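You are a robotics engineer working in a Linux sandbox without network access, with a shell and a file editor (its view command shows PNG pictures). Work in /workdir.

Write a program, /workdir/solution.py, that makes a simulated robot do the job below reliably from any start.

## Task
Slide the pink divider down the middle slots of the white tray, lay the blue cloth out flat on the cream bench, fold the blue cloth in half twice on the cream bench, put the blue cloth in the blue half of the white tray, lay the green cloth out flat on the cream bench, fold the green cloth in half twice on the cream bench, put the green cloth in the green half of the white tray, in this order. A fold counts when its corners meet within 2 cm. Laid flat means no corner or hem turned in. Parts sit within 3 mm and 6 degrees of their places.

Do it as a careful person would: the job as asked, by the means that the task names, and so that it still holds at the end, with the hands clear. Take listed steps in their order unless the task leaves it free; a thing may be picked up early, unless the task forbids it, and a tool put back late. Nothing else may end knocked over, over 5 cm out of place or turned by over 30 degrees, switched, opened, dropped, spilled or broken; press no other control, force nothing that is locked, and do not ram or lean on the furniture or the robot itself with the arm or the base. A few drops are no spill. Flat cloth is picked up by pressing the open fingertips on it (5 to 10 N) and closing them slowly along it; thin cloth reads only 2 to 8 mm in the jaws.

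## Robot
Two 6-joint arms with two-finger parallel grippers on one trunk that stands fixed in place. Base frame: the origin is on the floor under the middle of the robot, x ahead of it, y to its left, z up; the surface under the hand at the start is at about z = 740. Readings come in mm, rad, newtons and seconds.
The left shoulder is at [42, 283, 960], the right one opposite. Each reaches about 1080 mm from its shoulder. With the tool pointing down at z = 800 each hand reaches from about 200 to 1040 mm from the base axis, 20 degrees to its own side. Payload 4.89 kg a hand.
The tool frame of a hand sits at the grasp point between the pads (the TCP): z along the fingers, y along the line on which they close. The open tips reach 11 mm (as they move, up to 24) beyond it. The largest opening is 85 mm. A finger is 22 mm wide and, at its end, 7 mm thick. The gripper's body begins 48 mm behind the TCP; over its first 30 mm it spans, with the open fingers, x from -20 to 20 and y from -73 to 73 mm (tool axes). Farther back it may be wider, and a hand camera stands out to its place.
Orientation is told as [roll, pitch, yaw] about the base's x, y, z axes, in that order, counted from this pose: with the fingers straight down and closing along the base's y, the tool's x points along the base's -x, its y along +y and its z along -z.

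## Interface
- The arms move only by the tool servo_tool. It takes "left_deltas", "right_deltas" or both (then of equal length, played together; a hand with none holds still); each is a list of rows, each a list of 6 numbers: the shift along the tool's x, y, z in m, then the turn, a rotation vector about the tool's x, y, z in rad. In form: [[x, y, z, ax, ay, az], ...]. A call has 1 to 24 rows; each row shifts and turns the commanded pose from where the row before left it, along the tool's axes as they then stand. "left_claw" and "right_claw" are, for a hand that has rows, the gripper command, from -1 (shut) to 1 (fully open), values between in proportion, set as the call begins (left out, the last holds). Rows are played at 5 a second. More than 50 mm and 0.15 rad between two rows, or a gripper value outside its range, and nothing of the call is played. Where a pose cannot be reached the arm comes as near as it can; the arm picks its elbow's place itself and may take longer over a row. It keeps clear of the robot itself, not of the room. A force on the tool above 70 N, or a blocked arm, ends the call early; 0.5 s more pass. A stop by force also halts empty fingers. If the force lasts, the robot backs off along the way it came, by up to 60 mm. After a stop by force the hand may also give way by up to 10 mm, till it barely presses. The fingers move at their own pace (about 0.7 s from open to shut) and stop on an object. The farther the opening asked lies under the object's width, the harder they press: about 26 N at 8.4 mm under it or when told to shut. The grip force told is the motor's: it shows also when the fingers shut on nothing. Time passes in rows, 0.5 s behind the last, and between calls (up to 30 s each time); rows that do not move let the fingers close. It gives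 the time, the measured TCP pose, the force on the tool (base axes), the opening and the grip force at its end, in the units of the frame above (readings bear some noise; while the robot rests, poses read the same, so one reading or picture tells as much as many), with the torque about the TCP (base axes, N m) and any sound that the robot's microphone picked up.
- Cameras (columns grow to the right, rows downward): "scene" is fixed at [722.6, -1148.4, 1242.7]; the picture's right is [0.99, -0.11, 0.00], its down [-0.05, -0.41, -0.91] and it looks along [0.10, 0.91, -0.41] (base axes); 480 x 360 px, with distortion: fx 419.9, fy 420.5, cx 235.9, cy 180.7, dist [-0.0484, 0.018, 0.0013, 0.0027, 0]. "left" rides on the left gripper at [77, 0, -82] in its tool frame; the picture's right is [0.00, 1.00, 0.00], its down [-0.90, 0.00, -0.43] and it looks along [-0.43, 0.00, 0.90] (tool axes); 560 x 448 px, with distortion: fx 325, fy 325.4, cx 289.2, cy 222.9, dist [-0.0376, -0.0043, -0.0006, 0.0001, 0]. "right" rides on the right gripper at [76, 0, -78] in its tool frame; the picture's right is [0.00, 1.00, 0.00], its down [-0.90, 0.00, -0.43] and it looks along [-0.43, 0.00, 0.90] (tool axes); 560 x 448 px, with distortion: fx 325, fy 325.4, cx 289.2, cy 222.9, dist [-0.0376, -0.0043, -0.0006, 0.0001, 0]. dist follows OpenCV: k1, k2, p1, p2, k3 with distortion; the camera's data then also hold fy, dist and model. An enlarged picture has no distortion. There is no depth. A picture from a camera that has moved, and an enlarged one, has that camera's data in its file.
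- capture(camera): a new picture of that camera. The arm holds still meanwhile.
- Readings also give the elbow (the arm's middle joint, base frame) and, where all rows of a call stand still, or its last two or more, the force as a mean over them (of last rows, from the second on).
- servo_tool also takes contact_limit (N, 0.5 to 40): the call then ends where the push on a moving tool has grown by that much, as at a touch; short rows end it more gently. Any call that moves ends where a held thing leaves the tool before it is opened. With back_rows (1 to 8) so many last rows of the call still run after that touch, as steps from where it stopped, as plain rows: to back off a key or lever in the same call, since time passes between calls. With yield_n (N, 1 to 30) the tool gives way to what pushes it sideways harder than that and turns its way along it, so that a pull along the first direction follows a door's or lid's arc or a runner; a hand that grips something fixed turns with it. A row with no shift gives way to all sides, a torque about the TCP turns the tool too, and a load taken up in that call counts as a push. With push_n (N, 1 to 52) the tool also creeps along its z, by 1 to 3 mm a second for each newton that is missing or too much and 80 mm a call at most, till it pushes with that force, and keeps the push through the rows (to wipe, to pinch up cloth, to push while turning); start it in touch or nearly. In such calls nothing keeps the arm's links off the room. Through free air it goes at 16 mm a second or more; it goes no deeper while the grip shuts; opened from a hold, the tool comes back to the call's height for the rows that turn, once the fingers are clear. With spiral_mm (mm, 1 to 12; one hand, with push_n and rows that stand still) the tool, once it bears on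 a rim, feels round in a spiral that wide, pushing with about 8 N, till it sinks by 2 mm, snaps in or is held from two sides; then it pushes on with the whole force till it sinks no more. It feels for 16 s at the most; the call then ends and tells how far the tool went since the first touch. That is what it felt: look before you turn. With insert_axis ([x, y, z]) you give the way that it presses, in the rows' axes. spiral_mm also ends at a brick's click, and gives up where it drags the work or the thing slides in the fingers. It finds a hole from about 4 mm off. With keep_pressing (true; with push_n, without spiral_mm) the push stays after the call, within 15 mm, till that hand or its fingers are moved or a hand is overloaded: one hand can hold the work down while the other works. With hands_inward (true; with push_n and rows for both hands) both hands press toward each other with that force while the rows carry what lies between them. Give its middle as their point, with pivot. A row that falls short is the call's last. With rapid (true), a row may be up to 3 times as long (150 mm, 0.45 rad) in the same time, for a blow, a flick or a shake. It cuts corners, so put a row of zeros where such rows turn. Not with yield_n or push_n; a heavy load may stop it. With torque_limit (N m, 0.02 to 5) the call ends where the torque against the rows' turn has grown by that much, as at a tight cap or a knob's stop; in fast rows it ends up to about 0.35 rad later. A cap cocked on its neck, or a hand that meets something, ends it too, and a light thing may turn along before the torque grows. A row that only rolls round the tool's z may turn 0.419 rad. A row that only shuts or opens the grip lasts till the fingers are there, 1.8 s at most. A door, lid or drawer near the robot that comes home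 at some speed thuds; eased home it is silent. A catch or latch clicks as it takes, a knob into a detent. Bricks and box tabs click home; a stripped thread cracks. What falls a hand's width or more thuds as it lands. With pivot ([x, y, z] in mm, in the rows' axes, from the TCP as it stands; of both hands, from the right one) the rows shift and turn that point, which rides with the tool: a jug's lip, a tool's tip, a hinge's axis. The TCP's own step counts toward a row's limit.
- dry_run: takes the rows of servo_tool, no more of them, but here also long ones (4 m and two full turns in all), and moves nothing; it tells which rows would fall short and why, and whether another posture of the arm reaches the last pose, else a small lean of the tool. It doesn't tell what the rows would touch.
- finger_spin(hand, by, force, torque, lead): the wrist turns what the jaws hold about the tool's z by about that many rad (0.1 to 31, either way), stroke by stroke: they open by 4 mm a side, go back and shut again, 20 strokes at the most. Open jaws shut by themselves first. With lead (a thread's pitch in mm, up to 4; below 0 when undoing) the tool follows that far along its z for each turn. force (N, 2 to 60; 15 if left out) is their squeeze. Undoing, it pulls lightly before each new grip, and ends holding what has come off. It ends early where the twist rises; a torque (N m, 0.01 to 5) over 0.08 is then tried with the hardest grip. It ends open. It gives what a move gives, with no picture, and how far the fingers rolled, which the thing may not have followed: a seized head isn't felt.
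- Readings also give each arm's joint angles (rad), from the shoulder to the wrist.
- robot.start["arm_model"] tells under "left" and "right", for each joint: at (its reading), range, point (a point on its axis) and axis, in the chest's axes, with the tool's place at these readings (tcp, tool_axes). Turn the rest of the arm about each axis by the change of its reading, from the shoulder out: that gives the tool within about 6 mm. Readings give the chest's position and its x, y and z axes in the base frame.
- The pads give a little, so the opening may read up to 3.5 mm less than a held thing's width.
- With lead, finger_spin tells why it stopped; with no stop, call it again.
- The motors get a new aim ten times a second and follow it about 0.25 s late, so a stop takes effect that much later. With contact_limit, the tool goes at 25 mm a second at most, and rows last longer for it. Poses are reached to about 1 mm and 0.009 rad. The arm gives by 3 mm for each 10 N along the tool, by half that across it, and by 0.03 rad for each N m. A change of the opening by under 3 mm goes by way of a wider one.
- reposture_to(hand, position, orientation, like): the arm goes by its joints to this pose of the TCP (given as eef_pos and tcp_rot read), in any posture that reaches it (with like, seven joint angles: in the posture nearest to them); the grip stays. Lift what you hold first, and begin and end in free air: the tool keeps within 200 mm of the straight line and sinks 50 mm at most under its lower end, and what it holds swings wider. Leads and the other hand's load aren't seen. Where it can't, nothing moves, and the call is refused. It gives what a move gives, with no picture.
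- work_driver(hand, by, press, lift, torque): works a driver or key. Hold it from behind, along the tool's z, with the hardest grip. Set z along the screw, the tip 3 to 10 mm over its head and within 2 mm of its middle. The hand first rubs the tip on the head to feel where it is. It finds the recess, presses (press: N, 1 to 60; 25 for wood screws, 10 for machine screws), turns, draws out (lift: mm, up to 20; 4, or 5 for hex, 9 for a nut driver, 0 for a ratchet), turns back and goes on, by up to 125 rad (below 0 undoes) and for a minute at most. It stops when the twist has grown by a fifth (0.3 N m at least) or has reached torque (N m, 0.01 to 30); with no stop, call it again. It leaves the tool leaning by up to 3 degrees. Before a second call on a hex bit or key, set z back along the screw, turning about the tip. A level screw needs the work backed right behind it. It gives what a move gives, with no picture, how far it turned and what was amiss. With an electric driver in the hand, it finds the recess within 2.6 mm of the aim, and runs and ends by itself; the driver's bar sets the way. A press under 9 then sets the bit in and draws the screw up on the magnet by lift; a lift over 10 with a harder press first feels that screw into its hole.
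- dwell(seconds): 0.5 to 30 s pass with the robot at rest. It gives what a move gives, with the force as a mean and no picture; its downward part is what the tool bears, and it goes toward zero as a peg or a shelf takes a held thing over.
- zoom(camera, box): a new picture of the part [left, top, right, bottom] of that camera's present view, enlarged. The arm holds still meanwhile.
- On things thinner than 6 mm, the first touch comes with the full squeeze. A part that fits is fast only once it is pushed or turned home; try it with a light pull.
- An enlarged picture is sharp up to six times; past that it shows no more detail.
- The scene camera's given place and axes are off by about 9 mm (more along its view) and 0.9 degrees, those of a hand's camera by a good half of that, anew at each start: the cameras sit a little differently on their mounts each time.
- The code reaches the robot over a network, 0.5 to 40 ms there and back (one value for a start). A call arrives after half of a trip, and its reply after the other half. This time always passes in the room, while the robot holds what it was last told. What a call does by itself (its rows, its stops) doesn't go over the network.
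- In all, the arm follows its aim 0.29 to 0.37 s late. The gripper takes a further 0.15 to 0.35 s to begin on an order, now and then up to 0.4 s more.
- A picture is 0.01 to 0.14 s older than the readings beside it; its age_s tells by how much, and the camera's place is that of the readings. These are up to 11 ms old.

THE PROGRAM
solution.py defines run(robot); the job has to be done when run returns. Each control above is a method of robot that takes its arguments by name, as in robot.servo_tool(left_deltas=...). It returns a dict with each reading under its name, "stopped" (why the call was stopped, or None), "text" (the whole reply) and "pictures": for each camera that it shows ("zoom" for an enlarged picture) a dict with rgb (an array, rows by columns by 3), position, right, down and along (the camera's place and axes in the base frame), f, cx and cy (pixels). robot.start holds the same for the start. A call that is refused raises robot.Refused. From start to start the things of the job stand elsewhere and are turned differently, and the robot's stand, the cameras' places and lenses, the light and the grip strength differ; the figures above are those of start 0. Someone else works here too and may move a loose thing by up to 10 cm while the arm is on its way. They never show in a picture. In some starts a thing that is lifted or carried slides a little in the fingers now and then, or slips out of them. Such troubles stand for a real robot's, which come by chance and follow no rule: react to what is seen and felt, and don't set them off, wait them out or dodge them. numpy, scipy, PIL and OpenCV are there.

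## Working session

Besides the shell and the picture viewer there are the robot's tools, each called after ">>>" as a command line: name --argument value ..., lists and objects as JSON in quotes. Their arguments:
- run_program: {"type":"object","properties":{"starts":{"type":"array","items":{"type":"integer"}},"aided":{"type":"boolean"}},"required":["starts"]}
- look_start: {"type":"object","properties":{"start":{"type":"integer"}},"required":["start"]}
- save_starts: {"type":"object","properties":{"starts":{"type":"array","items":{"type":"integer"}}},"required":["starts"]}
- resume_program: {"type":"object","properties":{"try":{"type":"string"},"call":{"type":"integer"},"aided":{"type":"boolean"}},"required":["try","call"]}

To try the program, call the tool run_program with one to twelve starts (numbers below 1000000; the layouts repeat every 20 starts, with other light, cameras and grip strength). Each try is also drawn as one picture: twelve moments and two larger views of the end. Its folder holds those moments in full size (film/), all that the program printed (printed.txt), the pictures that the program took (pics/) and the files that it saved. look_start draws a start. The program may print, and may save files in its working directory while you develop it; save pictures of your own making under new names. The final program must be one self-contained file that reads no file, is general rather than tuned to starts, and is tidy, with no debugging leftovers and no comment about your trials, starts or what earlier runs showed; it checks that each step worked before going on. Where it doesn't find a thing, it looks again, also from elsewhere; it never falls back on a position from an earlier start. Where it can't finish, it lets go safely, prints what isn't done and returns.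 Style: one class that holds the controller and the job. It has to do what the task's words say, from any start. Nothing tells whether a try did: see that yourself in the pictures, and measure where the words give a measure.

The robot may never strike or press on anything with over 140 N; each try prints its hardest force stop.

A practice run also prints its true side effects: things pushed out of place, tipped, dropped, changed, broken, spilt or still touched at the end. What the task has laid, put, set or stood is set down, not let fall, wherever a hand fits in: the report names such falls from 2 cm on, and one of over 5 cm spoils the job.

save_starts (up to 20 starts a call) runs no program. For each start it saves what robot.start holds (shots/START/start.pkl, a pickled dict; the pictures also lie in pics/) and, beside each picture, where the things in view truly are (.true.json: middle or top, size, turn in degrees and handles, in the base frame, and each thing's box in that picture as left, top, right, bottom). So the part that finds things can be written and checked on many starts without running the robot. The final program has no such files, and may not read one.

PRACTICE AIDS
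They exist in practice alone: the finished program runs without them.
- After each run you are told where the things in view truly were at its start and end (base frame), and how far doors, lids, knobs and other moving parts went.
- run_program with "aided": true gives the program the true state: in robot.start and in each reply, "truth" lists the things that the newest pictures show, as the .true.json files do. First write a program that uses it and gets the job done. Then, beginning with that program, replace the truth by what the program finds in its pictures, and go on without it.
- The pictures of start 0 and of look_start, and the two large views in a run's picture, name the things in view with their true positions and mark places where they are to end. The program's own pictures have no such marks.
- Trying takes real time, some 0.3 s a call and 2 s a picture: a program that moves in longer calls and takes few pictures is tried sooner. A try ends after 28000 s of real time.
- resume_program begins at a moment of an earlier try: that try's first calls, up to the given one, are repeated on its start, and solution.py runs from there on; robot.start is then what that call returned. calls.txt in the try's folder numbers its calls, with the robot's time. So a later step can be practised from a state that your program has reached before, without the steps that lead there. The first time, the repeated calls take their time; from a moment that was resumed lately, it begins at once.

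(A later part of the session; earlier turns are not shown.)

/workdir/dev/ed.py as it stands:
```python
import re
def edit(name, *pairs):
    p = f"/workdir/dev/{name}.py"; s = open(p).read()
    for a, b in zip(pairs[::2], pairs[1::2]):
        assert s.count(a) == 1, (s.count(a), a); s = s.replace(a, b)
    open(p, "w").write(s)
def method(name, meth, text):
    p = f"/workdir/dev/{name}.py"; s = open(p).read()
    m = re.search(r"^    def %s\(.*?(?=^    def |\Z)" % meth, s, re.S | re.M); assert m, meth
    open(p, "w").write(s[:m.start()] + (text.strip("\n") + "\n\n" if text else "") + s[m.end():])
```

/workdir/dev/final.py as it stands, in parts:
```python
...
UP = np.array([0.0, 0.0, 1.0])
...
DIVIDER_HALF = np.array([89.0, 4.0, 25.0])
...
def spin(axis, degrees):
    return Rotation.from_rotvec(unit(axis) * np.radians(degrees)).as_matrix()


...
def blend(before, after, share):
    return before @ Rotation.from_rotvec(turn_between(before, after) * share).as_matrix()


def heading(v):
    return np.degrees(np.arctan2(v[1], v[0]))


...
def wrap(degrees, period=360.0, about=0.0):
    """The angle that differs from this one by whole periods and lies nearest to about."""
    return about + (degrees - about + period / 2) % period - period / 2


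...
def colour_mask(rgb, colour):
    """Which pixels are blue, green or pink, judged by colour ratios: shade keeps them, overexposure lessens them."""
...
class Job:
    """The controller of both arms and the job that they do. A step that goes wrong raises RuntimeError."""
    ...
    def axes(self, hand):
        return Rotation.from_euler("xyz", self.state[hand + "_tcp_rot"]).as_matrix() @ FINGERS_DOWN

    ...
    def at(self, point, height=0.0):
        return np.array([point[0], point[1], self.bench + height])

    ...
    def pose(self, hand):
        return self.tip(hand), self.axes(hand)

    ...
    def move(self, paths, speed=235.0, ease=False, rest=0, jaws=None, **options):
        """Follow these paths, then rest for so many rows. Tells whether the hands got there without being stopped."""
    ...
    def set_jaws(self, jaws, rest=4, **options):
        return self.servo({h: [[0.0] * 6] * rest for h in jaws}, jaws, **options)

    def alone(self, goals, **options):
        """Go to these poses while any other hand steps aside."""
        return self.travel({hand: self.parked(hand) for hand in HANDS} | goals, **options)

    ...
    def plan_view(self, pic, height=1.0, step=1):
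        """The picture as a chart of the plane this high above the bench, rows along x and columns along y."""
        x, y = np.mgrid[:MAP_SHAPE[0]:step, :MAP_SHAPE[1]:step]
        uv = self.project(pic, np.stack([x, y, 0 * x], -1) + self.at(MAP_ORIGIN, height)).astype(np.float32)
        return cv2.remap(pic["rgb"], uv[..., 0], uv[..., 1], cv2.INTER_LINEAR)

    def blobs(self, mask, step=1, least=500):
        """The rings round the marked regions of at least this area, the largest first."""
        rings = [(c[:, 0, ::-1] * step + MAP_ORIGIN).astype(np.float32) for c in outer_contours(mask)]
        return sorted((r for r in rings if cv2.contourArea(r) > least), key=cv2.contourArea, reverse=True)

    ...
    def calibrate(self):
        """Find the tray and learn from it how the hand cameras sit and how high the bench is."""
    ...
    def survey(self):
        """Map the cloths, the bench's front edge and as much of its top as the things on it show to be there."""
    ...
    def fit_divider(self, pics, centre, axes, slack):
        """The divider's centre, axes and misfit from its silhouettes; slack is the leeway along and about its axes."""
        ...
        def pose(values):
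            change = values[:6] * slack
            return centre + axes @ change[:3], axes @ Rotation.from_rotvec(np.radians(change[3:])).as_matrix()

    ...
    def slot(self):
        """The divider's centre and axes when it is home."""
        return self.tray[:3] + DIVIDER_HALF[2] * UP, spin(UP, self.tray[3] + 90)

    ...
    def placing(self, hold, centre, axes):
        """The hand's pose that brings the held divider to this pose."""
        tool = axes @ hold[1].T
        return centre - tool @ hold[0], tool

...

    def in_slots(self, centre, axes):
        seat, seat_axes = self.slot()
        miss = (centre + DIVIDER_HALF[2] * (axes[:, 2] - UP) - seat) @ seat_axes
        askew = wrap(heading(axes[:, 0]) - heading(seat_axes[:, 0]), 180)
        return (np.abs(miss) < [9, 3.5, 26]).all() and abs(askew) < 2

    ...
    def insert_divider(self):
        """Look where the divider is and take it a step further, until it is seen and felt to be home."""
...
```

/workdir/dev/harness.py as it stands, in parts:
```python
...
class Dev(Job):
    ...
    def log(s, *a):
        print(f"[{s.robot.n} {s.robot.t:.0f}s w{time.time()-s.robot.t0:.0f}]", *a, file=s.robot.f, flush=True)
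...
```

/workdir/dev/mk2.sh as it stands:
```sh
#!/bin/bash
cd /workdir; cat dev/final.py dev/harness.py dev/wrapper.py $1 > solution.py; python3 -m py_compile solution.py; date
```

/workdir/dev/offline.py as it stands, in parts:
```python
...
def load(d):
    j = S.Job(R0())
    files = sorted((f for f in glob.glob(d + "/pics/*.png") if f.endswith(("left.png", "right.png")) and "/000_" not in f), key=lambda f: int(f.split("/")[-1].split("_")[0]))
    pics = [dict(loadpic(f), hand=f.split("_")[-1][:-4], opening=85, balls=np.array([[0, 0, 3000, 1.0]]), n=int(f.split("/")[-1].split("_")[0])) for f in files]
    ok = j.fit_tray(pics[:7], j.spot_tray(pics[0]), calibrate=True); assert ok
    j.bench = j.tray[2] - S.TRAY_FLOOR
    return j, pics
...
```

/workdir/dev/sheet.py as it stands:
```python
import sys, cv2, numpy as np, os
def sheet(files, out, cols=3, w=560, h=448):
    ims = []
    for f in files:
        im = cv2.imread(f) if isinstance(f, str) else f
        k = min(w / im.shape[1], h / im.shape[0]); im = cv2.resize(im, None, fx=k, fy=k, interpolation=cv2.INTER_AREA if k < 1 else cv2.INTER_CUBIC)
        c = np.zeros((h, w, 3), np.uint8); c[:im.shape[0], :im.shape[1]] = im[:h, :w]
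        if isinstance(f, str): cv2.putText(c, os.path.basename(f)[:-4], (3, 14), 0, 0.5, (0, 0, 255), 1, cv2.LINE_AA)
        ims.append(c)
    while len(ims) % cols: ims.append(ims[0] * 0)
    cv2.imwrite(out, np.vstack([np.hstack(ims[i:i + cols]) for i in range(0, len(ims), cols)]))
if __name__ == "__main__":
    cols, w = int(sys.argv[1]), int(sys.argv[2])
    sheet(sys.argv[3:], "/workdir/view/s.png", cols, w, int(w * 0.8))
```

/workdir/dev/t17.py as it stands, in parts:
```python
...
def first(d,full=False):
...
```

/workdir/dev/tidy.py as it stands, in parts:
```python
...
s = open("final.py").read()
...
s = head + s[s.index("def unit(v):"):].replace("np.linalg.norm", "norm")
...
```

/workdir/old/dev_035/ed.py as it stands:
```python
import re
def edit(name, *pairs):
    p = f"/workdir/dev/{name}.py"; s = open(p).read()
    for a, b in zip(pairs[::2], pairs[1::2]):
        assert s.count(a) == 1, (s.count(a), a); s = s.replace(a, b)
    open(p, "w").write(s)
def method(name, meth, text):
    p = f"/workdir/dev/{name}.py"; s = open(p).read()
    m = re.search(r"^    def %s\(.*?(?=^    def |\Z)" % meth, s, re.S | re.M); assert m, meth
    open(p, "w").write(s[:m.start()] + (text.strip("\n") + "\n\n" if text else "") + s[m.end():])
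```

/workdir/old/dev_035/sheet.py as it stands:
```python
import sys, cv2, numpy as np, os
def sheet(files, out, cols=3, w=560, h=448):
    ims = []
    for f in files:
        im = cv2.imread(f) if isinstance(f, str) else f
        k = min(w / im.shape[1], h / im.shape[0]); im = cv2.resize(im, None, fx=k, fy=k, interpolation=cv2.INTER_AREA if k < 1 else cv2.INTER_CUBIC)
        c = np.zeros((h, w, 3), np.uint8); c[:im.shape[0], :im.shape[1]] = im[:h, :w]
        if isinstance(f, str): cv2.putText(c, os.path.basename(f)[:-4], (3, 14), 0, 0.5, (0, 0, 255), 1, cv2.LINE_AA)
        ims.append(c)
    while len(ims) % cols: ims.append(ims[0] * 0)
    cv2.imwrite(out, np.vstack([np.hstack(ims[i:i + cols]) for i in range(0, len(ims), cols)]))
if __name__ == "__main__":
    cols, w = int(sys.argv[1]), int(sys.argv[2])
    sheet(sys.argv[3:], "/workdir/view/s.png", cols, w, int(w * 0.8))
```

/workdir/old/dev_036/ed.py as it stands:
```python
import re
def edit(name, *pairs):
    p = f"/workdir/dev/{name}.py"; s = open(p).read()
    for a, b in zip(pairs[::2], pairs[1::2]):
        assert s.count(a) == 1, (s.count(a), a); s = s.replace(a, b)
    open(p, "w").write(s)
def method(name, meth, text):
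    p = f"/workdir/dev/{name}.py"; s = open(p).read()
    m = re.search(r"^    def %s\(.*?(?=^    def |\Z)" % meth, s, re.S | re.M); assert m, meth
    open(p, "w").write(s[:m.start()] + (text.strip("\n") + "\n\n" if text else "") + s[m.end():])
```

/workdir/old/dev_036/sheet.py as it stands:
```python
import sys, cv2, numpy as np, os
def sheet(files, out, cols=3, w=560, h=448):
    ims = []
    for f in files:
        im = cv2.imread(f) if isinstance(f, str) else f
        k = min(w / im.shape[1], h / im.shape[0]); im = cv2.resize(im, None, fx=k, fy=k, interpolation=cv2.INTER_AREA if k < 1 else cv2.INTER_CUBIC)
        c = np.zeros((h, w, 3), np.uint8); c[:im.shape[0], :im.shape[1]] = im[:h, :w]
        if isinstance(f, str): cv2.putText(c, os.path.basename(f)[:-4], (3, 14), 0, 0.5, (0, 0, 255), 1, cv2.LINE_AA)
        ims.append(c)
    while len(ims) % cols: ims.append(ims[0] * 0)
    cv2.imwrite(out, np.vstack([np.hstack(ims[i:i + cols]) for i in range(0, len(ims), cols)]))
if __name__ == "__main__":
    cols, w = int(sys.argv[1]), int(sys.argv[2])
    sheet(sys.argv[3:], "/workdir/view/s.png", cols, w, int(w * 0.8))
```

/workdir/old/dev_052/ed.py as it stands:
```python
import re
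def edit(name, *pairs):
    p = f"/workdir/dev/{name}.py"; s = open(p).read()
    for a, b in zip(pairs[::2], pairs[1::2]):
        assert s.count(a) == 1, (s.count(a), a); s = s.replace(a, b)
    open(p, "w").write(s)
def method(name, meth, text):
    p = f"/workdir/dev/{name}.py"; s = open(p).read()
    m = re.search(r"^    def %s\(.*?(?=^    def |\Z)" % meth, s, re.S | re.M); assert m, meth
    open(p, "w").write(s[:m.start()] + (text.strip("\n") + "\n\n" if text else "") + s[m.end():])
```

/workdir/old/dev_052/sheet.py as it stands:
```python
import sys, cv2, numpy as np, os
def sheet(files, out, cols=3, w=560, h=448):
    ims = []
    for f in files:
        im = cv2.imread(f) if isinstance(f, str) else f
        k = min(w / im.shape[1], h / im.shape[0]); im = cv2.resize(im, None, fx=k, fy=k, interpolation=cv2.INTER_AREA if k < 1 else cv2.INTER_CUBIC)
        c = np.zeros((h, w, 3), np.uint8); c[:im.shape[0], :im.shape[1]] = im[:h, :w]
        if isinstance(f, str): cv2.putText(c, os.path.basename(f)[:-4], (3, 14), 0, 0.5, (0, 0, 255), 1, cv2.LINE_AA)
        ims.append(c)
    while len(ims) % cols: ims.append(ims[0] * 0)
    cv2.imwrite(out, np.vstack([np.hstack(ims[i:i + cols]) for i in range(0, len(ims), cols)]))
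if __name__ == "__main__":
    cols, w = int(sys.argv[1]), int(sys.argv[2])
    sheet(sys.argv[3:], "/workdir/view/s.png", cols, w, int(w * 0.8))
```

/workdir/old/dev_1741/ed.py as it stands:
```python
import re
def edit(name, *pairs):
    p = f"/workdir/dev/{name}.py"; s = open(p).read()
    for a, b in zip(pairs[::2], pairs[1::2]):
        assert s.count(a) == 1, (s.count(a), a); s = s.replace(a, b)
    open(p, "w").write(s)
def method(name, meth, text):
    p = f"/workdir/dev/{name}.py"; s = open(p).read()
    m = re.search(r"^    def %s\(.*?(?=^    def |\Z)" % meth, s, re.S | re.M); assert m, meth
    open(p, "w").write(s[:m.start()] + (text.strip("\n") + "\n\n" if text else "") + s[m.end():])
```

View /workdir/view/s.png

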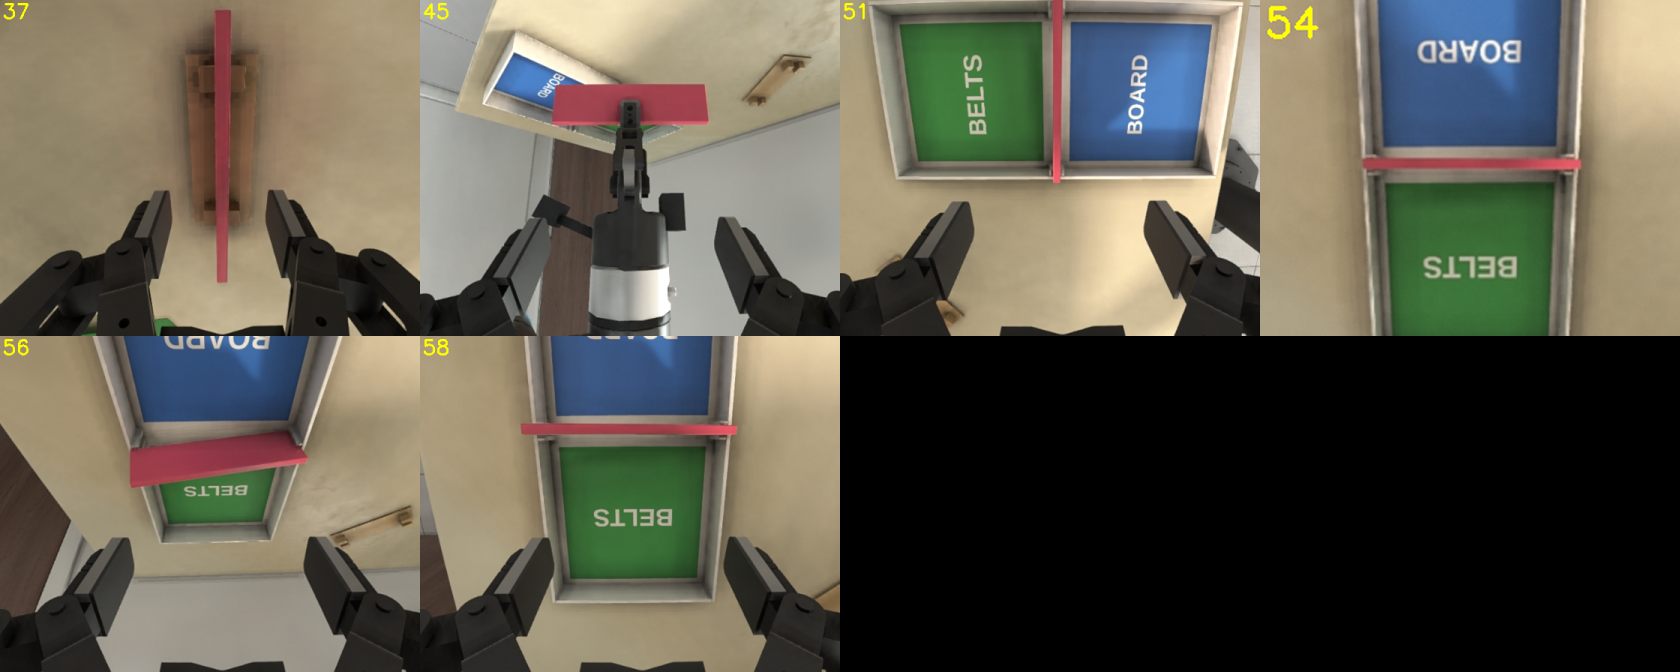

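View /workdir/runs/082_start429/film.png

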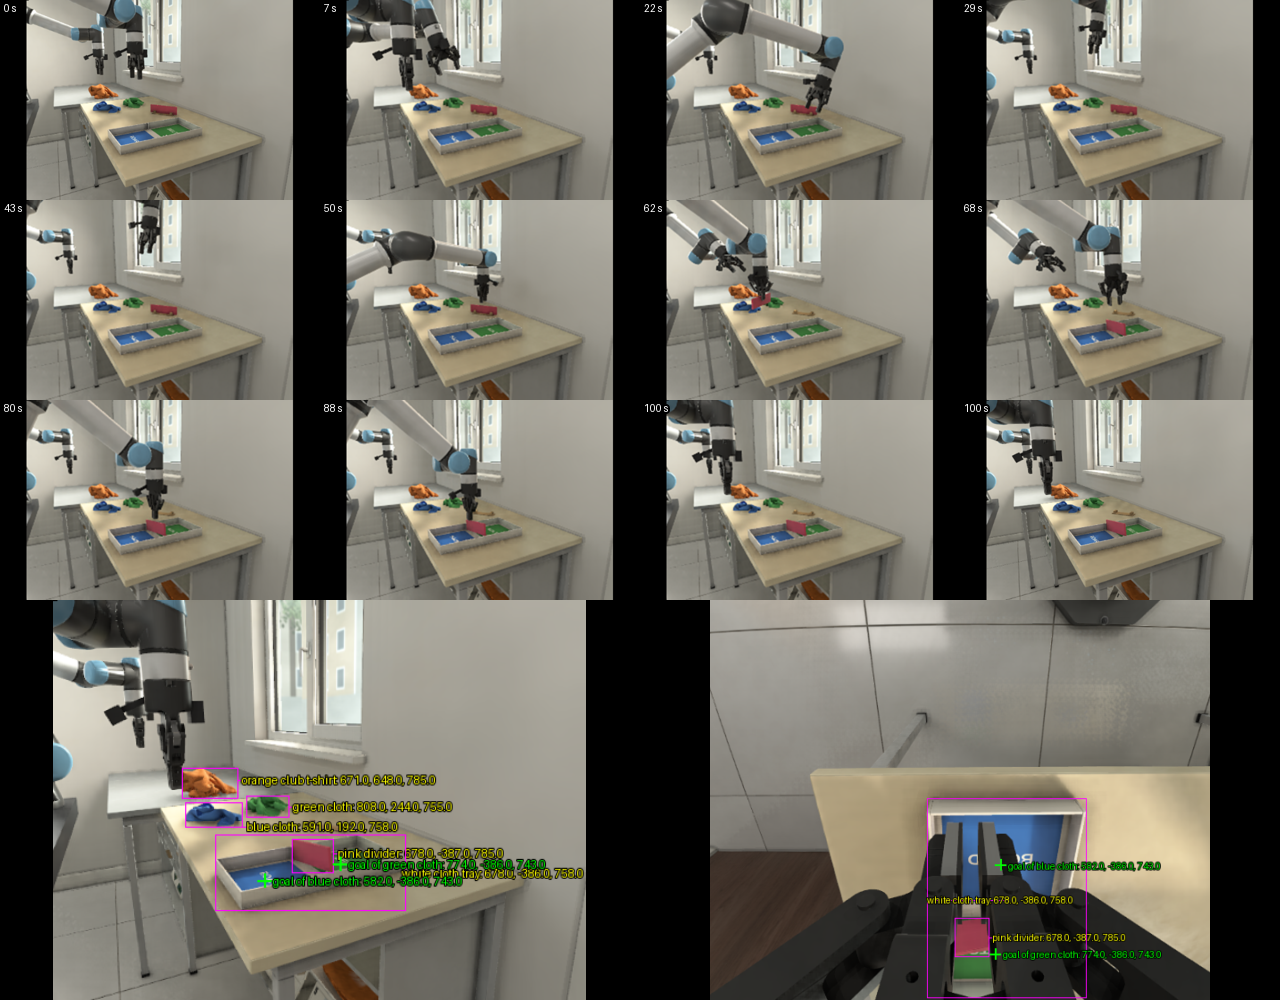

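```bash
cd /workdir/dev; cat > t37.py <<'E'
from offline import *
from final import *
for d in ["082_start429"] + [f"082_start{n}" for n in (425, 426, 427, 428, 430, 431)]:
    j, pics = load("/workdir/runs/" + d); P = {p["n"]: p for p in pics}
    ns = (54, 56, 58) if "429" in d else (61, 63, 65)
    if not all(n in P for n in ns): print(d, sorted(P)[11:30]); continue
    rings = j.blobs(colour_mask(j.plan_view(P[ns[0]], 25, 2), "pink"), 2)
    middle, size, turn = cv2.minAreaRect(rings[0]); turn += 90 * (size[1] > size[0]); pp = [P[n] for n in ns[1:]]
    for slack in ([30, 30, 3, 1, 1, 15], [30, 30, 8, 1, 4, 15]):
        c, a, m = j.fit_divider(pp, j.at(middle, 28.5), spin(UP, turn), slack)
        print(d, c - j.slot()[0], np.degrees(np.arcsin(a[2, :2])), round(m, 2), j.in_slots(c, a))
E
python3 t37.py; grep -n "resume\|insert_divider" g*.py | head
```

```text
082_start429 [-0.   0.3 14.8] [-10.5  -0.2] 0.3 True
082_start429 [-0.   0.3 14.8] [-10.5  -0.2] 0.3 True
082_start425 [ 1.3  1.1 -0.5] [-0.2 -4. ] 0.29 True
082_start425 [ 1.3  1.1 -0.5] [-0.2 -4. ] 0.29 True
082_start426 [ 2.4  0.1 -1.9] [-0.3 -4.8] 0.34 True
082_start426 [ 2.4  0.1 -1.9] [-0.4 -4.9] 0.33 True
082_start427 [ 1.5  0.6 -1.4] [-0.3 -3.4] 0.33 True
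082_start427 [ 1.6  0.6 -1.4] [-0.3 -3.5] 0.33 True
082_start428 [ 0.9 -0.6 -1.1] [-0.3 -4. ] 0.3 True
082_start428 [ 0.9 -0.6 -1.2] [-0.3 -4.1] 0.28 True
082_start430 [ 1.9  2.  -0.7] [-0.2 -4.5] 0.37 True
082_start430 [ 1.9  2.  -0.7] [-0.3 -4.5] 0.37 True
082_start431 [ 2.4  2.1 -0.5] [-0.2 -3.8] 0.27 True
082_start431 [ 2.4  2.1 -0.5] [-0.3 -3.8] 0.28 True
g1.py:3:    s.resume(d)
g2.py:4:    s.resume(d)
g3.py:2:    s.resume(d)
g4.py:2:    d = f"064_start{s.no}"; s.resume(d)
g4.py:5:    s.insert_divider()
g5.py:2:    s.resume(d)
g6.py:2:    s.resume("069_start318")
g8.py:2:    d = {251: "066", 1015: "075", 245: "064", 224: "059", 232: "059"}[s.no] + f"_start{s.no}"; s.resume(d)
g9.py:2:    d = {251: "066", 1015: "075", 245: "064", 224: "059", 232: "059"}[s.no] + f"_start{s.no}"; s.resume(d)
```

```bash
cd /workdir/dev; python3 - <<'E'
from ed import *
edit("final", '''    def in_slots(self, centre, axes):
''', '''    def in_slots(self, centre, axes):
        """Whether both lower corners of the divider are in the slots and below the tray's rim."""
''', '''        askew = wrap(heading(axes[:, 0])''', '''        miss[2] += DIVIDER_HALF[0] * abs(axes[2, 0])
        askew = wrap(heading(axes[:, 0])''')
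E
cat > g10.py <<'E'
def main(s):
    s.calibrate(); s.survey(); s.insert_divider(); s.log("*done"); s.alone({})
E
cd ..; dev/mk2.sh dev/g10.py
```

```text
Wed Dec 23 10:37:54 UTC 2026
```

>>> resume_program --try "082_start429" --call 39

```text
start 429: the program ran to its end; ended at 161 s after 57 calls; force stops 0; side effects: none; picture: runs/083_start429/film.png
truly, at the start (base frame, mm): pink divider middle [888.0, -93.0, 769.0], turned -53.0 degrees; blue cloth middle [591.0, 192.0, 758.0], its own corners [[541.0, 289.0, 742.0], [538.0, 195.0, 741.0], [585.0, 93.0, 741.0], [669.0, 233.0, 742.0]], 31% lying open; cream bench top [768.0, -76.0, 740.0], turned -90.0 degrees; blue half of the white tray top [582.0, -386.0, 743.0], turned -90.0 degrees; green cloth middle [808.0, 244.0, 755.0], its own corners [[793.0, 214.0, 745.0], [809.0, 119.0, 741.0], [855.0, 172.0, 741.0], [855.0, 356.0, 741.0]], 37% lying open; green half of the white tray top [774.0, -386.0, 743.0], turned -90.0 degrees; white cloth tray middle [678.0, -386.0, 758.0], turned -90.0 degrees; wooden stand middle [888.0, -93.0, 749.0], turned -53.0 degrees
truly, at the end (base frame, mm): pink divider middle [677.0, -386.0, 769.0], turned -90.0 degrees; blue cloth middle [591.0, 192.0, 758.0], its own corners [[541.0, 289.0, 742.0], [538.0, 195.0, 741.0], [585.0, 93.0, 741.0], [669.0, 233.0, 742.0]], 31% lying open; cream bench top [768.0, -76.0, 740.0], turned -90.0 degrees; blue half of the white tray top [582.0, -386.0, 743.0], turned -90.0 degrees; green cloth middle [808.0, 244.0, 755.0], its own corners [[793.0, 214.0, 745.0], [809.0, 119.0, 741.0], [855.0, 172.0, 741.0], [855.0, 356.0, 741.0]], 37% lying open; green half of the white tray top [774.0, -386.0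, 743.0], turned -90.0 degrees; white cloth tray middle [678.0, -386.0, 758.0], turned -90.0 degrees; orange club t-shirt middle [671.0, 648.0, 785.0], its own corners (two of the hem, then the upper outer ends) [[630.0, 577.0, 742.0], [657.0, 615.0, 741.0], [790.0, 589.0, 745.0], [702.0, 582.0, 744.0]], the middle of its top edge [697.0, 645.0, 841.0], 14% lying open
```

```bash
cd /workdir/dev; cat > g11.py <<'E'
def main(s):
    rng = np.random.default_rng(s.no); first = [True]
    def slide_in(hand, hold, turn, aside):
        if not first: return Job.slide_in(s, hand, hold, turn, aside)
        first.pop(); seat, axes = s.slot()
        p, a = s.placing(hold, seat + 70 * UP, axes @ spin(UP, turn) @ spin([0, 1, 0], 5)); q, b = s.pose(hand)
        f = [0, 0.01, 0.03, 0.05, 0.08, 0.12, 0.17, 0.25, 0.33, 0.42, 0.55, 0.7][s.no % 12]
        s.move({hand: (p + f * (q - p), blend(a, b, f))}, ease=True); s.set_jaws({hand: 40}); s.set_jaws({hand: 0}); s.log("*drop", f)
        return False
    def find_divider(near):
        c, a = Job.find_divider(s, near); s.log("*at", (c - s.slot()[0]).round(), np.degrees(np.arcsin(a[2, :2])).round(), round(heading(a[:, 0]))); return c, a
    s.slide_in, s.find_divider = slide_in, find_divider
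    s.calibrate(); s.survey(); s.insert_divider(); s.log("*done"); s.alone({})
E
cd ..; dev/mk2.sh dev/g11.py
```

```text
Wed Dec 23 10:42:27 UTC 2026
```

>>> run_program --starts '[600,601,602,603,604,605,606,607,608,609,610,611]' --aided true

```text
start 600: the program ran to its end; ended at 92 s after 53 calls; force stops 0; side effects: none; picture: runs/084_start600/film.png
truly, at the start (base frame, mm): pink divider middle [882.0, -98.0, 769.0], turned -117.0 degrees; blue cloth middle [591.0, 192.0, 758.0], its own corners [[541.0, 289.0, 742.0], [538.0, 195.0, 741.0], [585.0, 93.0, 741.0], [669.0, 233.0, 742.0]], 31% lying open; cream bench top [768.0, -76.0, 740.0], turned -90.0 degrees; blue half of the white tray top [582.0, -386.0, 743.0], turned -90.0 degrees; green cloth middle [808.0, 244.0, 755.0], its own corners [[793.0, 214.0, 745.0], [809.0, 119.0, 741.0], [855.0, 172.0, 741.0], [855.0, 356.0, 741.0]], 37% lying open; green half of the white tray top [774.0, -386.0, 743.0], turned -90.0 degrees; white cloth tray middle [678.0, -386.0, 758.0], turned -90.0 degrees; wooden stand middle [882.0, -98.0, 749.0], turned -117.0 degrees
truly, at the end (base frame, mm): pink divider middle [678.0, -387.0, 769.0], turned -90.0 degrees; blue cloth middle [591.0, 192.0, 758.0], its own corners [[541.0, 289.0, 742.0], [538.0, 195.0, 741.0], [585.0, 93.0, 741.0], [669.0, 233.0, 742.0]], 31% lying open; cream bench top [768.0, -76.0, 740.0], turned -90.0 degrees; blue half of the white tray top [582.0, -386.0, 743.0], turned -90.0 degrees; green cloth middle [808.0, 244.0, 755.0], its own corners [[793.0, 214.0, 745.0], [809.0, 119.0, 741.0], [855.0, 172.0, 741.0], [855.0, 356.0, 741.0]], 37% lying open; green half of the white tray top [774.0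, -386.0, 743.0], turned -90.0 degrees; white cloth tray middle [678.0, -386.0, 758.0], turned -90.0 degrees; orange club t-shirt middle [671.0, 648.0, 785.0], its own corners (two of the hem, then the upper outer ends) [[630.0, 577.0, 742.0], [657.0, 615.0, 741.0], [790.0, 589.0, 745.0], [702.0, 582.0, 744.0]], the middle of its top edge [697.0, 645.0, 841.0], 14% lying open

start 601: the program ran to its end; ended at 94 s after 53 calls; force stops 0; side effects: none; picture: runs/084_start601/film.png
truly, at the start (base frame, mm): pink divider middle [885.0, -176.0, 769.0], turned -54.0 degrees; blue cloth middle [591.0, 192.0, 758.0], its own corners [[541.0, 290.0, 742.0], [538.0, 196.0, 741.0], [584.0, 94.0, 741.0], [669.0, 233.0, 742.0]], 31% lying open; cream bench top [768.0, -76.0, 740.0], turned -90.0 degrees; blue half of the white tray top [582.0, -386.0, 743.0], turned -90.0 degrees; green cloth middle [808.0, 245.0, 755.0], its own corners [[793.0, 214.0, 745.0], [809.0, 119.0, 741.0], [855.0, 172.0, 741.0], [855.0, 357.0, 741.0]], 37% lying open; green half of the white tray top [774.0, -386.0, 743.0], turned -90.0 degrees; white cloth tray middle [678.0, -386.0, 758.0], turned -90.0 degrees; wooden stand middle [885.0, -176.0, 749.0], turned -54.0 degrees
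truly, at the end (base frame, mm): pink divider middle [679.0, -385.0, 769.0], turned -90.0 degrees; blue cloth middle [591.0, 192.0, 758.0], its own corners [[541.0, 290.0, 742.0], [538.0, 196.0, 741.0], [584.0, 94.0, 741.0], [669.0, 233.0, 742.0]], 31% lying open; cream bench top [768.0, -76.0, 740.0], turned -90.0 degrees; blue half of the white tray top [582.0, -386.0, 743.0], turned -90.0 degrees; green cloth middle [808.0, 245.0, 755.0], its own corners [[793.0, 214.0, 745.0], [809.0, 119.0, 741.0], [855.0, 172.0, 741.0], [855.0, 357.0, 741.0]], 37% lying open; green half of the white tray top [774.0, -386.0, 743.0], turned -90.0 degrees; white cloth tray middle [678.0, -386.0, 758.0], turned -90.0 degrees; orange club t-shirt middle [671.0, 648.0, 785.0], its own corners (two of the hem, then the upper outer ends) [[630.0, 577.0, 742.0], [656.0, 616.0, 741.0], [789.0, 590.0, 745.0], [702.0, 583.0, 744.0]], the middle of its top edge [697.0, 646.0, 841.0], 14% lying open

start 602: the program ran to its end; ended at 173 s after 99 calls; force stops 0; side effects: none; picture: runs/084_start602/film.png
truly, at the start (base frame, mm): pink divider middle [886.0, -69.0, 769.0], turned -53.0 degrees; blue cloth middle [591.0, 192.0, 758.0], its own corners [[541.0, 289.0, 742.0], [538.0, 195.0, 741.0], [585.0, 93.0, 741.0], [669.0, 233.0, 742.0]], 31% lying open; cream bench top [768.0, -76.0, 740.0], turned -90.0 degrees; blue half of the white tray top [582.0, -386.0, 743.0], turned -90.0 degrees; green cloth middle [808.0, 244.0, 755.0], its own corners [[793.0, 214.0, 745.0], [809.0, 119.0, 741.0], [855.0, 172.0, 741.0], [855.0, 356.0, 741.0]], 37% lying open; green half of the white tray top [774.0, -386.0, 743.0], turned -90.0 degrees; white cloth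 tray middle [678.0, -386.0, 758.0], turned -90.0 degrees; wooden stand middle [886.0, -69.0, 749.0], turned -53.0 degrees
truly, at the end (base frame, mm): pink divider middle [677.0, -387.0, 769.0], turned 90.0 degrees; blue cloth middle [591.0, 192.0, 758.0], its own corners [[541.0, 289.0, 742.0], [538.0, 195.0, 741.0], [585.0, 93.0, 741.0], [669.0, 233.0, 742.0]], 31% lying open; cream bench top [768.0, -76.0, 740.0], turned -90.0 degrees; blue half of the white tray top [582.0, -386.0, 743.0], turned -90.0 degrees; green cloth middle [808.0, 244.0, 755.0], its own corners [[793.0, 214.0, 745.0], [809.0, 119.0, 741.0], [855.0, 172.0, 741.0], [855.0, 356.0, 741.0]], 37% lying open; green half of the white tray top [774.0, -386.0, 743.0], turned -90.0 degrees; white cloth tray middle [678.0, -386.0, 758.0], turned -90.0 degrees; orange club t-shirt middle [671.0, 648.0, 785.0], its own corners (two of the hem, then the upper outer ends) [[630.0, 577.0, 742.0], [657.0, 615.0, 741.0], [790.0, 589.0, 745.0], [702.0, 582.0, 744.0]], the middle of its top edge [697.0, 645.0, 841.0], 14% lying open

start 603: the program ran to its end; ended at 130 s after 78 calls; force stops 0; side effects: none; picture: runs/084_start603/film.png
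truly, at the start (base frame, mm): pink divider middle [910.0, -86.0, 769.0], turned -82.0 degrees; blue cloth middle [591.0, 192.0, 758.0], its own corners [[541.0, 290.0, 742.0], [538.0, 196.0, 741.0], [584.0, 94.0, 741.0], [669.0, 233.0, 742.0]], 31% lying open; cream bench top [768.0, -76.0, 740.0], turned -90.0 degrees; blue half of the white tray top [582.0, -386.0, 743.0], turned -90.0 degrees; green cloth middle [808.0, 245.0, 755.0], its own corners [[793.0, 214.0, 745.0], [809.0, 119.0, 741.0], [855.0, 172.0, 741.0], [855.0, 357.0, 741.0]], 37% lying open; green half of the white tray top [774.0, -386.0, 743.0], turned -90.0 degrees; white cloth tray middle [678.0, -386.0, 758.0], turned -90.0 degrees
truly, at the end (base frame, mm): pink divider middle [677.0, -386.0, 769.0], turned -90.0 degrees; blue cloth middle [591.0, 192.0, 758.0], its own corners [[541.0, 290.0, 742.0], [538.0, 196.0, 741.0], [584.0, 94.0, 741.0], [669.0, 233.0, 742.0]], 31% lying open; cream bench top [768.0, -76.0, 740.0], turned -90.0 degrees; blue half of the white tray top [581.0, -386.0, 743.0], turned -90.0 degrees; green cloth middle [808.0, 245.0, 755.0], its own corners [[793.0, 214.0, 745.0], [809.0, 119.0, 741.0], [855.0, 172.0, 741.0], [855.0, 357.0, 741.0]], 37% lying open; green half of the white tray top [773.0, -386.0, 743.0], turned -90.0 degrees; white cloth tray middle [677.0, -386.0, 758.0], turned -90.0 degrees; orange club t-shirt middle [671.0, 648.0, 785.0], its own corners (two of the hem, then the upper outer ends) [[630.0, 577.0, 742.0], [656.0, 616.0, 741.0], [789.0, 590.0, 745.0], [702.0, 583.0, 744.0]], the middle of its top edge [697.0, 646.0, 841.0], 14% lying open

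start 604: the program ran to its end; ended at 220 s after 129 calls; force stops 0; side effects: none; picture: runs/084_start604/film.png
truly, at the start (base frame, mm): pink divider middle [907.0, -119.0, 769.0], turned -115.0 degrees; blue cloth middle [591.0, 192.0, 758.0], its own corners [[541.0, 289.0, 742.0], [538.0, 195.0, 741.0], [585.0, 93.0, 741.0], [669.0, 233.0, 742.0]], 31% lying open; cream bench top [768.0, -76.0, 740.0], turned -90.0 degrees; blue half of the white tray top [582.0, -386.0, 743.0], turned -90.0 degrees; green cloth middle [808.0, 244.0, 755.0], its own corners [[793.0, 214.0, 745.0], [809.0, 119.0, 741.0], [855.0, 172.0, 741.0], [855.0, 356.0, 741.0]], 37% lying open; green half of the white tray top [774.0, -386.0, 743.0], turned -90.0 degrees; white cloth tray middle [678.0, -386.0, 758.0], turned -90.0 degrees
truly, at the end (base frame, mm): pink divider middle [678.0, -386.0, 769.0], turned -90.0 degrees; blue cloth middle [591.0, 192.0, 758.0], its own corners [[541.0, 289.0, 742.0], [538.0, 195.0, 741.0], [585.0, 93.0, 741.0], [669.0, 233.0, 742.0]], 31% lying open; cream bench top [768.0, -76.0, 740.0], turned -90.0 degrees; blue half of the white tray top [582.0, -385.0, 743.0], turned -90.0 degrees; green cloth middle [808.0, 244.0, 755.0], its own corners [[793.0, 214.0, 745.0], [809.0, 119.0, 741.0], [855.0, 172.0, 741.0], [855.0, 356.0, 741.0]], 37% lying open; white cloth tray middle [678.0, -385.0, 758.0], turned -90.0 degrees; orange club t-shirt middle [671.0, 648.0, 785.0], its own corners (two of the hem, then the upper outer ends) [[630.0, 577.0, 742.0], [657.0, 615.0, 741.0], [790.0, 589.0, 745.0], [702.0, 582.0, 744.0]], the middle of its top edge [697.0, 645.0, 841.0], 14% lying open

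start 605: the program ran to its end; ended at 189 s after 117 calls; force stops 0; side effects: none; picture: runs/084_start605/film.png
truly, at the start (base frame, mm): pink divider middle [869.0, -150.0, 769.0], turned -118.0 degrees; blue cloth middle [591.0, 192.0, 758.0], its own corners [[541.0, 289.0, 742.0], [538.0, 195.0, 741.0], [585.0, 93.0, 741.0], [669.0, 233.0, 742.0]], 31% lying open; cream bench top [768.0, -76.0, 740.0], turned -90.0 degrees; blue half of the white tray top [582.0, -386.0, 743.0], turned -90.0 degrees; green cloth middle [808.0, 244.0, 755.0], its own corners [[793.0, 214.0, 745.0], [809.0, 119.0, 741.0], [855.0, 172.0, 741.0], [855.0, 356.0, 741.0]], 37% lying open; green half of the white tray top [774.0, -386.0, 743.0], turned -90.0 degrees; white cloth tray middle [678.0, -386.0, 758.0], turned -90.0 degrees; wooden stand middle [869.0, -150.0, 749.0], turned -118.0 degrees
truly, at the end (base frame, mm): pink divider middle [678.0, -386.0, 769.0], turned -90.0 degrees; blue cloth middle [591.0, 192.0, 758.0], its own corners [[541.0, 289.0, 742.0], [538.0, 195.0, 741.0], [585.0, 93.0, 741.0], [669.0, 233.0, 742.0]], 31% lying open; cream bench top [768.0, -76.0, 740.0], turned -90.0 degrees; blue half of the white tray top [582.0, -386.0, 743.0], turned -90.0 degrees; green cloth middle [808.0, 244.0, 755.0], its own corners [[793.0, 214.0, 745.0], [809.0, 119.0, 741.0], [855.0, 172.0, 741.0], [855.0, 356.0, 741.0]], 37% lying open; white cloth tray middle [678.0, -386.0, 758.0], turned -90.0 degrees; orange club t-shirt middle [671.0, 648.0, 785.0], its own corners (two of the hem, then the upper outer ends) [[630.0, 577.0, 742.0], [657.0, 615.0, 741.0], [790.0, 589.0, 745.0], [702.0, 582.0, 744.0]], the middle of its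 top edge [697.0, 645.0, 841.0], 14% lying open

start 606: the program ran to its end; ended at 242 s after 139 calls; force stops 0; side effects: none; picture: runs/084_start606/film.png
truly, at the start (base frame, mm): pink divider middle [834.0, 20.0, 769.0], turned -71.0 degrees; blue cloth middle [591.0, 192.0, 758.0], its own corners [[541.0, 289.0, 742.0], [538.0, 195.0, 741.0], [585.0, 93.0, 741.0], [669.0, 233.0, 742.0]], 31% lying open; cream bench top [768.0, -76.0, 740.0], turned -90.0 degrees; blue half of the white tray top [582.0, -386.0, 743.0], turned -90.0 degrees; green cloth middle [808.0, 244.0, 755.0], its own corners [[793.0, 214.0, 745.0], [809.0, 119.0, 741.0], [855.0, 172.0, 741.0], [855.0, 356.0, 741.0]], 37% lying open; green half of the white tray top [774.0, -386.0, 743.0], turned -90.0 degrees; white cloth tray middle [678.0, -386.0, 758.0], turned -90.0 degrees; wooden stand middle [834.0, 20.0, 749.0], turned -71.0 degrees; orange club t-shirt middle [671.0, 648.0, 785.0], its own corners (two of the hem, then the upper outer ends) [[630.0, 577.0, 742.0], [657.0, 615.0, 741.0], [790.0, 589.0, 745.0], [702.0, 582.0, 744.0]], the middle of its top edge [697.0, 645.0, 841.0], 14% lying open
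truly, at the end (base frame, mm):

start 607: the program ran to its end; ended at 168 s after 99 calls; force stops 0; side effects: none; picture: runs/084_start607/film.png
truly, at the start (base frame, mm): pink divider middle [902.0, -150.0, 769.0], turned -94.0 degrees; blue cloth middle [591.0, 192.0, 758.0], its own corners [[541.0, 289.0, 742.0], [538.0, 195.0, 741.0], [585.0, 93.0, 741.0], [669.0, 233.0, 742.0]], 31% lying open; cream bench top [768.0, -76.0, 740.0], turned -90.0 degrees; blue half of the white tray top [582.0, -386.0, 743.0], turned -90.0 degrees; green cloth middle [808.0, 244.0, 755.0], its own corners [[793.0, 214.0, 745.0], [809.0, 119.0, 741.0], [855.0, 172.0, 741.0], [855.0, 356.0, 741.0]], 37% lying open; green half of the white tray top [774.0, -386.0, 743.0], turned -90.0 degrees; white cloth tray middle [678.0, -386.0, 758.0], turned -90.0 degrees
truly, at the end (base frame, mm): pink divider middle [678.0, -388.0, 769.0], turned 90.0 degrees; blue cloth middle [591.0, 192.0, 758.0], its own corners [[541.0, 289.0, 742.0], [538.0, 195.0, 741.0], [585.0, 93.0, 741.0], [669.0, 233.0, 742.0]], 31% lying open; cream bench top [768.0, -76.0, 740.0], turned -90.0 degrees; blue half of the white tray top [582.0, -388.0, 743.0], turned -90.0 degrees; green cloth middle [808.0, 244.0, 755.0], its own corners [[793.0, 214.0, 745.0], [809.0, 119.0, 741.0], [855.0, 172.0, 741.0], [855.0, 356.0, 741.0]], 37% lying open; white cloth tray middle [678.0, -387.0, 758.0], turned -90.0 degrees; orange club t-shirt middle [671.0, 648.0, 785.0], its own corners (two of the hem, then the upper outer ends) [[630.0, 577.0, 742.0], [657.0, 615.0, 741.0], [790.0, 589.0, 745.0], [702.0, 582.0, 744.0]], the middle of its top edge [697.0, 645.0, 841.0],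 14% lying open

start 608: the program ran to its end; ended at 245 s after 140 calls; force stops 0; side effects: none; picture: runs/084_start608/film.png
truly, at the start (base frame, mm): pink divider middle [887.0, -18.0, 769.0], turned -70.0 degrees; blue cloth middle [591.0, 192.0, 758.0], its own corners [[541.0, 289.0, 742.0], [538.0, 195.0, 741.0], [585.0, 93.0, 741.0], [669.0, 233.0, 742.0]], 31% lying open; cream bench top [768.0, -76.0, 740.0], turned -90.0 degrees; blue half of the white tray top [582.0, -386.0, 743.0], turned -90.0 degrees; green cloth middle [808.0, 244.0, 755.0], its own corners [[793.0, 214.0, 745.0], [809.0, 119.0, 741.0], [855.0, 172.0, 741.0], [855.0, 356.0, 741.0]], 37% lying open; green half of the white tray top [774.0, -386.0, 743.0], turned -90.0 degrees; white cloth tray middle [678.0, -386.0, 758.0], turned -90.0 degrees; orange club t-shirt middle [671.0, 648.0, 785.0], its own corners (two of the hem, then the upper outer ends) [[630.0, 577.0, 742.0], [657.0, 615.0, 741.0], [790.0, 589.0, 745.0], [702.0, 582.0, 744.0]], the middle of its top edge [697.0, 645.0, 841.0], 14% lying open
truly, at the end (base frame, mm): pink divider middle [678.0, -386.0, 769.0], turned 90.0 degrees; blue cloth middle [591.0, 192.0, 758.0], its own corners [[541.0, 289.0, 742.0], [538.0, 195.0, 741.0], [585.0, 93.0, 741.0], [669.0, 233.0, 742.0]], 31% lying open; cream bench top [768.0, -76.0, 740.0], turned -90.0 degrees; blue half of the white tray top [582.0, -385.0, 743.0], turned -90.0 degrees; green cloth middle [808.0, 244.0, 755.0], its own corners [[793.0, 214.0, 745.0], [809.0, 119.0, 741.0], [855.0, 172.0, 741.0], [855.0, 356.0, 741.0]], 37% lying open; green half of the white tray top [774.0, -385.0, 743.0], turned -90.0 degrees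; white cloth tray middle [678.0, -385.0, 758.0], turned -90.0 degrees; orange club t-shirt middle [671.0, 648.0, 785.0], its own corners (two of the hem, then the upper outer ends) [[630.0, 577.0, 742.0], [657.0, 615.0, 741.0], [790.0, 589.0, 745.0], [702.0, 582.0, 744.0]], the middle of its top edge [697.0, 645.0, 841.0], 14% lying open

start 609: the program ran to its end; ended at 169 s after 99 calls; force stops 0; side effects: none; picture: runs/084_start609/film.png
truly, at the start (base frame, mm): pink divider middle [888.0, -93.0, 769.0], turned -53.0 degrees; blue cloth middle [591.0, 192.0, 758.0], its own corners [[541.0, 289.0, 742.0], [538.0, 195.0, 741.0], [585.0, 93.0, 741.0], [669.0, 233.0, 742.0]], 31% lying open; cream bench top [768.0, -76.0, 740.0], turned -90.0 degrees; blue half of the white tray top [582.0, -386.0, 743.0], turned -90.0 degrees; green cloth middle [808.0, 244.0, 755.0], its own corners [[793.0, 214.0, 745.0], [809.0, 119.0, 741.0], [855.0, 172.0, 741.0], [855.0, 356.0, 741.0]], 37% lying open; green half of the white tray top [774.0, -386.0, 743.0], turned -90.0 degrees; white cloth tray middle [678.0, -386.0, 758.0], turned -90.0 degrees; wooden stand middle [888.0, -93.0, 749.0], turned -53.0 degrees
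truly, at the end (base frame, mm): pink divider middle [679.0, -388.0, 769.0], turned -90.0 degrees; blue cloth middle [591.0, 192.0, 758.0], its own corners [[541.0, 289.0, 742.0], [538.0, 195.0, 741.0], [585.0, 93.0, 741.0], [669.0, 233.0, 742.0]], 31% lying open; cream bench top [768.0, -76.0, 740.0], turned -90.0 degrees; blue half of the white tray top [582.0, -388.0, 743.0], turned -90.0 degrees; green cloth middle [808.0, 244.0, 755.0], its own corners [[793.0, 214.0, 745.0], [809.0, 119.0, 741.0], [855.0, 172.0, 741.0], [855.0, 356.0, 741.0]], 37% lying open; green half of the white tray top [774.0, -388.0, 743.0], turned -90.0 degrees; white cloth tray middle [678.0, -388.0, 758.0], turned -90.0 degrees; orange club t-shirt middle [671.0, 648.0, 785.0], its own corners (two of the hem, then the upper outer ends) [[630.0, 577.0, 742.0], [657.0, 615.0, 741.0], [790.0, 589.0, 745.0], [702.0, 582.0, 744.0]], the middle of its top edge [697.0, 645.0, 841.0], 14% lying open

start 610: the program ran to its end; ended at 170 s after 99 calls; force stops 0; side effects: none; picture: runs/084_start610/film.png
truly, at the start (base frame, mm): pink divider middle [883.0, 18.0, 769.0], turned -77.0 degrees; blue cloth middle [591.0, 192.0, 758.0], its own corners [[541.0, 289.0, 742.0], [538.0, 195.0, 741.0], [585.0, 93.0, 741.0], [669.0, 233.0, 742.0]], 31% lying open; cream bench top [768.0, -76.0, 740.0], turned -90.0 degrees; blue half of the white tray top [582.0, -386.0, 743.0], turned -90.0 degrees; green cloth middle [808.0, 244.0, 755.0], its own corners [[793.0, 214.0, 745.0], [809.0, 119.0, 741.0], [855.0, 172.0, 741.0], [855.0, 356.0, 741.0]], 37% lying open; green half of the white tray top [774.0, -386.0, 743.0], turned -90.0 degrees; white cloth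 tray middle [678.0, -386.0, 758.0], turned -90.0 degrees
truly, at the end (base frame, mm): pink divider middle [679.0, -387.0, 769.0], turned -90.0 degrees; blue cloth middle [591.0, 192.0, 758.0], its own corners [[541.0, 289.0, 742.0], [538.0, 195.0, 741.0], [585.0, 93.0, 741.0], [669.0, 233.0, 742.0]], 31% lying open; cream bench top [768.0, -76.0, 740.0], turned -90.0 degrees; blue half of the white tray top [583.0, -387.0, 743.0], turned -90.0 degrees; green cloth middle [808.0, 244.0, 755.0], its own corners [[793.0, 214.0, 745.0], [809.0, 119.0, 741.0], [855.0, 172.0, 741.0], [855.0, 356.0, 741.0]], 37% lying open; green half of the white tray top [775.0, -387.0, 743.0], turned -90.0 degrees; white cloth tray middle [679.0, -387.0, 758.0], turned -90.0 degrees; orange club t-shirt middle [671.0, 648.0, 785.0], its own corners (two of the hem, then the upper outer ends) [[630.0, 577.0, 742.0], [657.0, 615.0, 741.0], [790.0, 589.0, 745.0], [702.0, 582.0, 744.0]], the middle of its top edge [697.0, 645.0, 841.0], 14% lying open

start 611: the program ran to its end; ended at 169 s after 99 calls; force stops 0; side effects: none; picture: runs/084_start611/film.png
truly, at the start (base frame, mm): pink divider middle [896.0, -152.0, 769.0], turned -107.0 degrees; blue cloth middle [591.0, 192.0, 758.0], its own corners [[541.0, 290.0, 742.0], [538.0, 196.0, 741.0], [584.0, 94.0, 741.0], [669.0, 233.0, 742.0]], 31% lying open; cream bench top [768.0, -76.0, 740.0], turned -90.0 degrees; blue half of the white tray top [582.0, -386.0, 743.0], turned -90.0 degrees; green cloth middle [808.0, 245.0, 755.0], its own corners [[793.0, 214.0, 745.0], [809.0, 119.0, 741.0], [855.0, 172.0, 741.0], [855.0, 357.0, 741.0]], 37% lying open; green half of the white tray top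 [774.0, -386.0, 743.0], turned -90.0 degrees; white cloth tray middle [678.0, -386.0, 758.0], turned -90.0 degrees; wooden stand middle [896.0, -152.0, 749.0], turned -107.0 degrees
truly, at the end (base frame, mm): pink divider middle [679.0, -388.0, 769.0], turned -90.0 degrees; blue cloth middle [591.0, 192.0, 758.0], its own corners [[541.0, 290.0, 742.0], [538.0, 196.0, 741.0], [584.0, 94.0, 741.0], [669.0, 233.0, 742.0]], 31% lying open; cream bench top [768.0, -76.0, 740.0], turned -90.0 degrees; blue half of the white tray top [583.0, -388.0, 743.0], turned -90.0 degrees; green cloth middle [808.0, 245.0, 755.0], its own corners [[793.0, 214.0, 745.0], [809.0, 119.0, 741.0], [855.0, 172.0, 741.0], [855.0, 357.0, 741.0]], 37% lying open; white cloth tray middle [679.0, -387.0, 758.0], turned -90.0 degrees; orange club t-shirt middle [671.0, 648.0, 785.0], its own corners (two of the hem, then the upper outer ends) [[630.0, 577.0, 742.0], [656.0, 616.0, 741.0], [789.0, 590.0, 745.0], [702.0, 583.0, 744.0]], the middle of its top edge [697.0, 646.0, 841.0], 14% lying open
```

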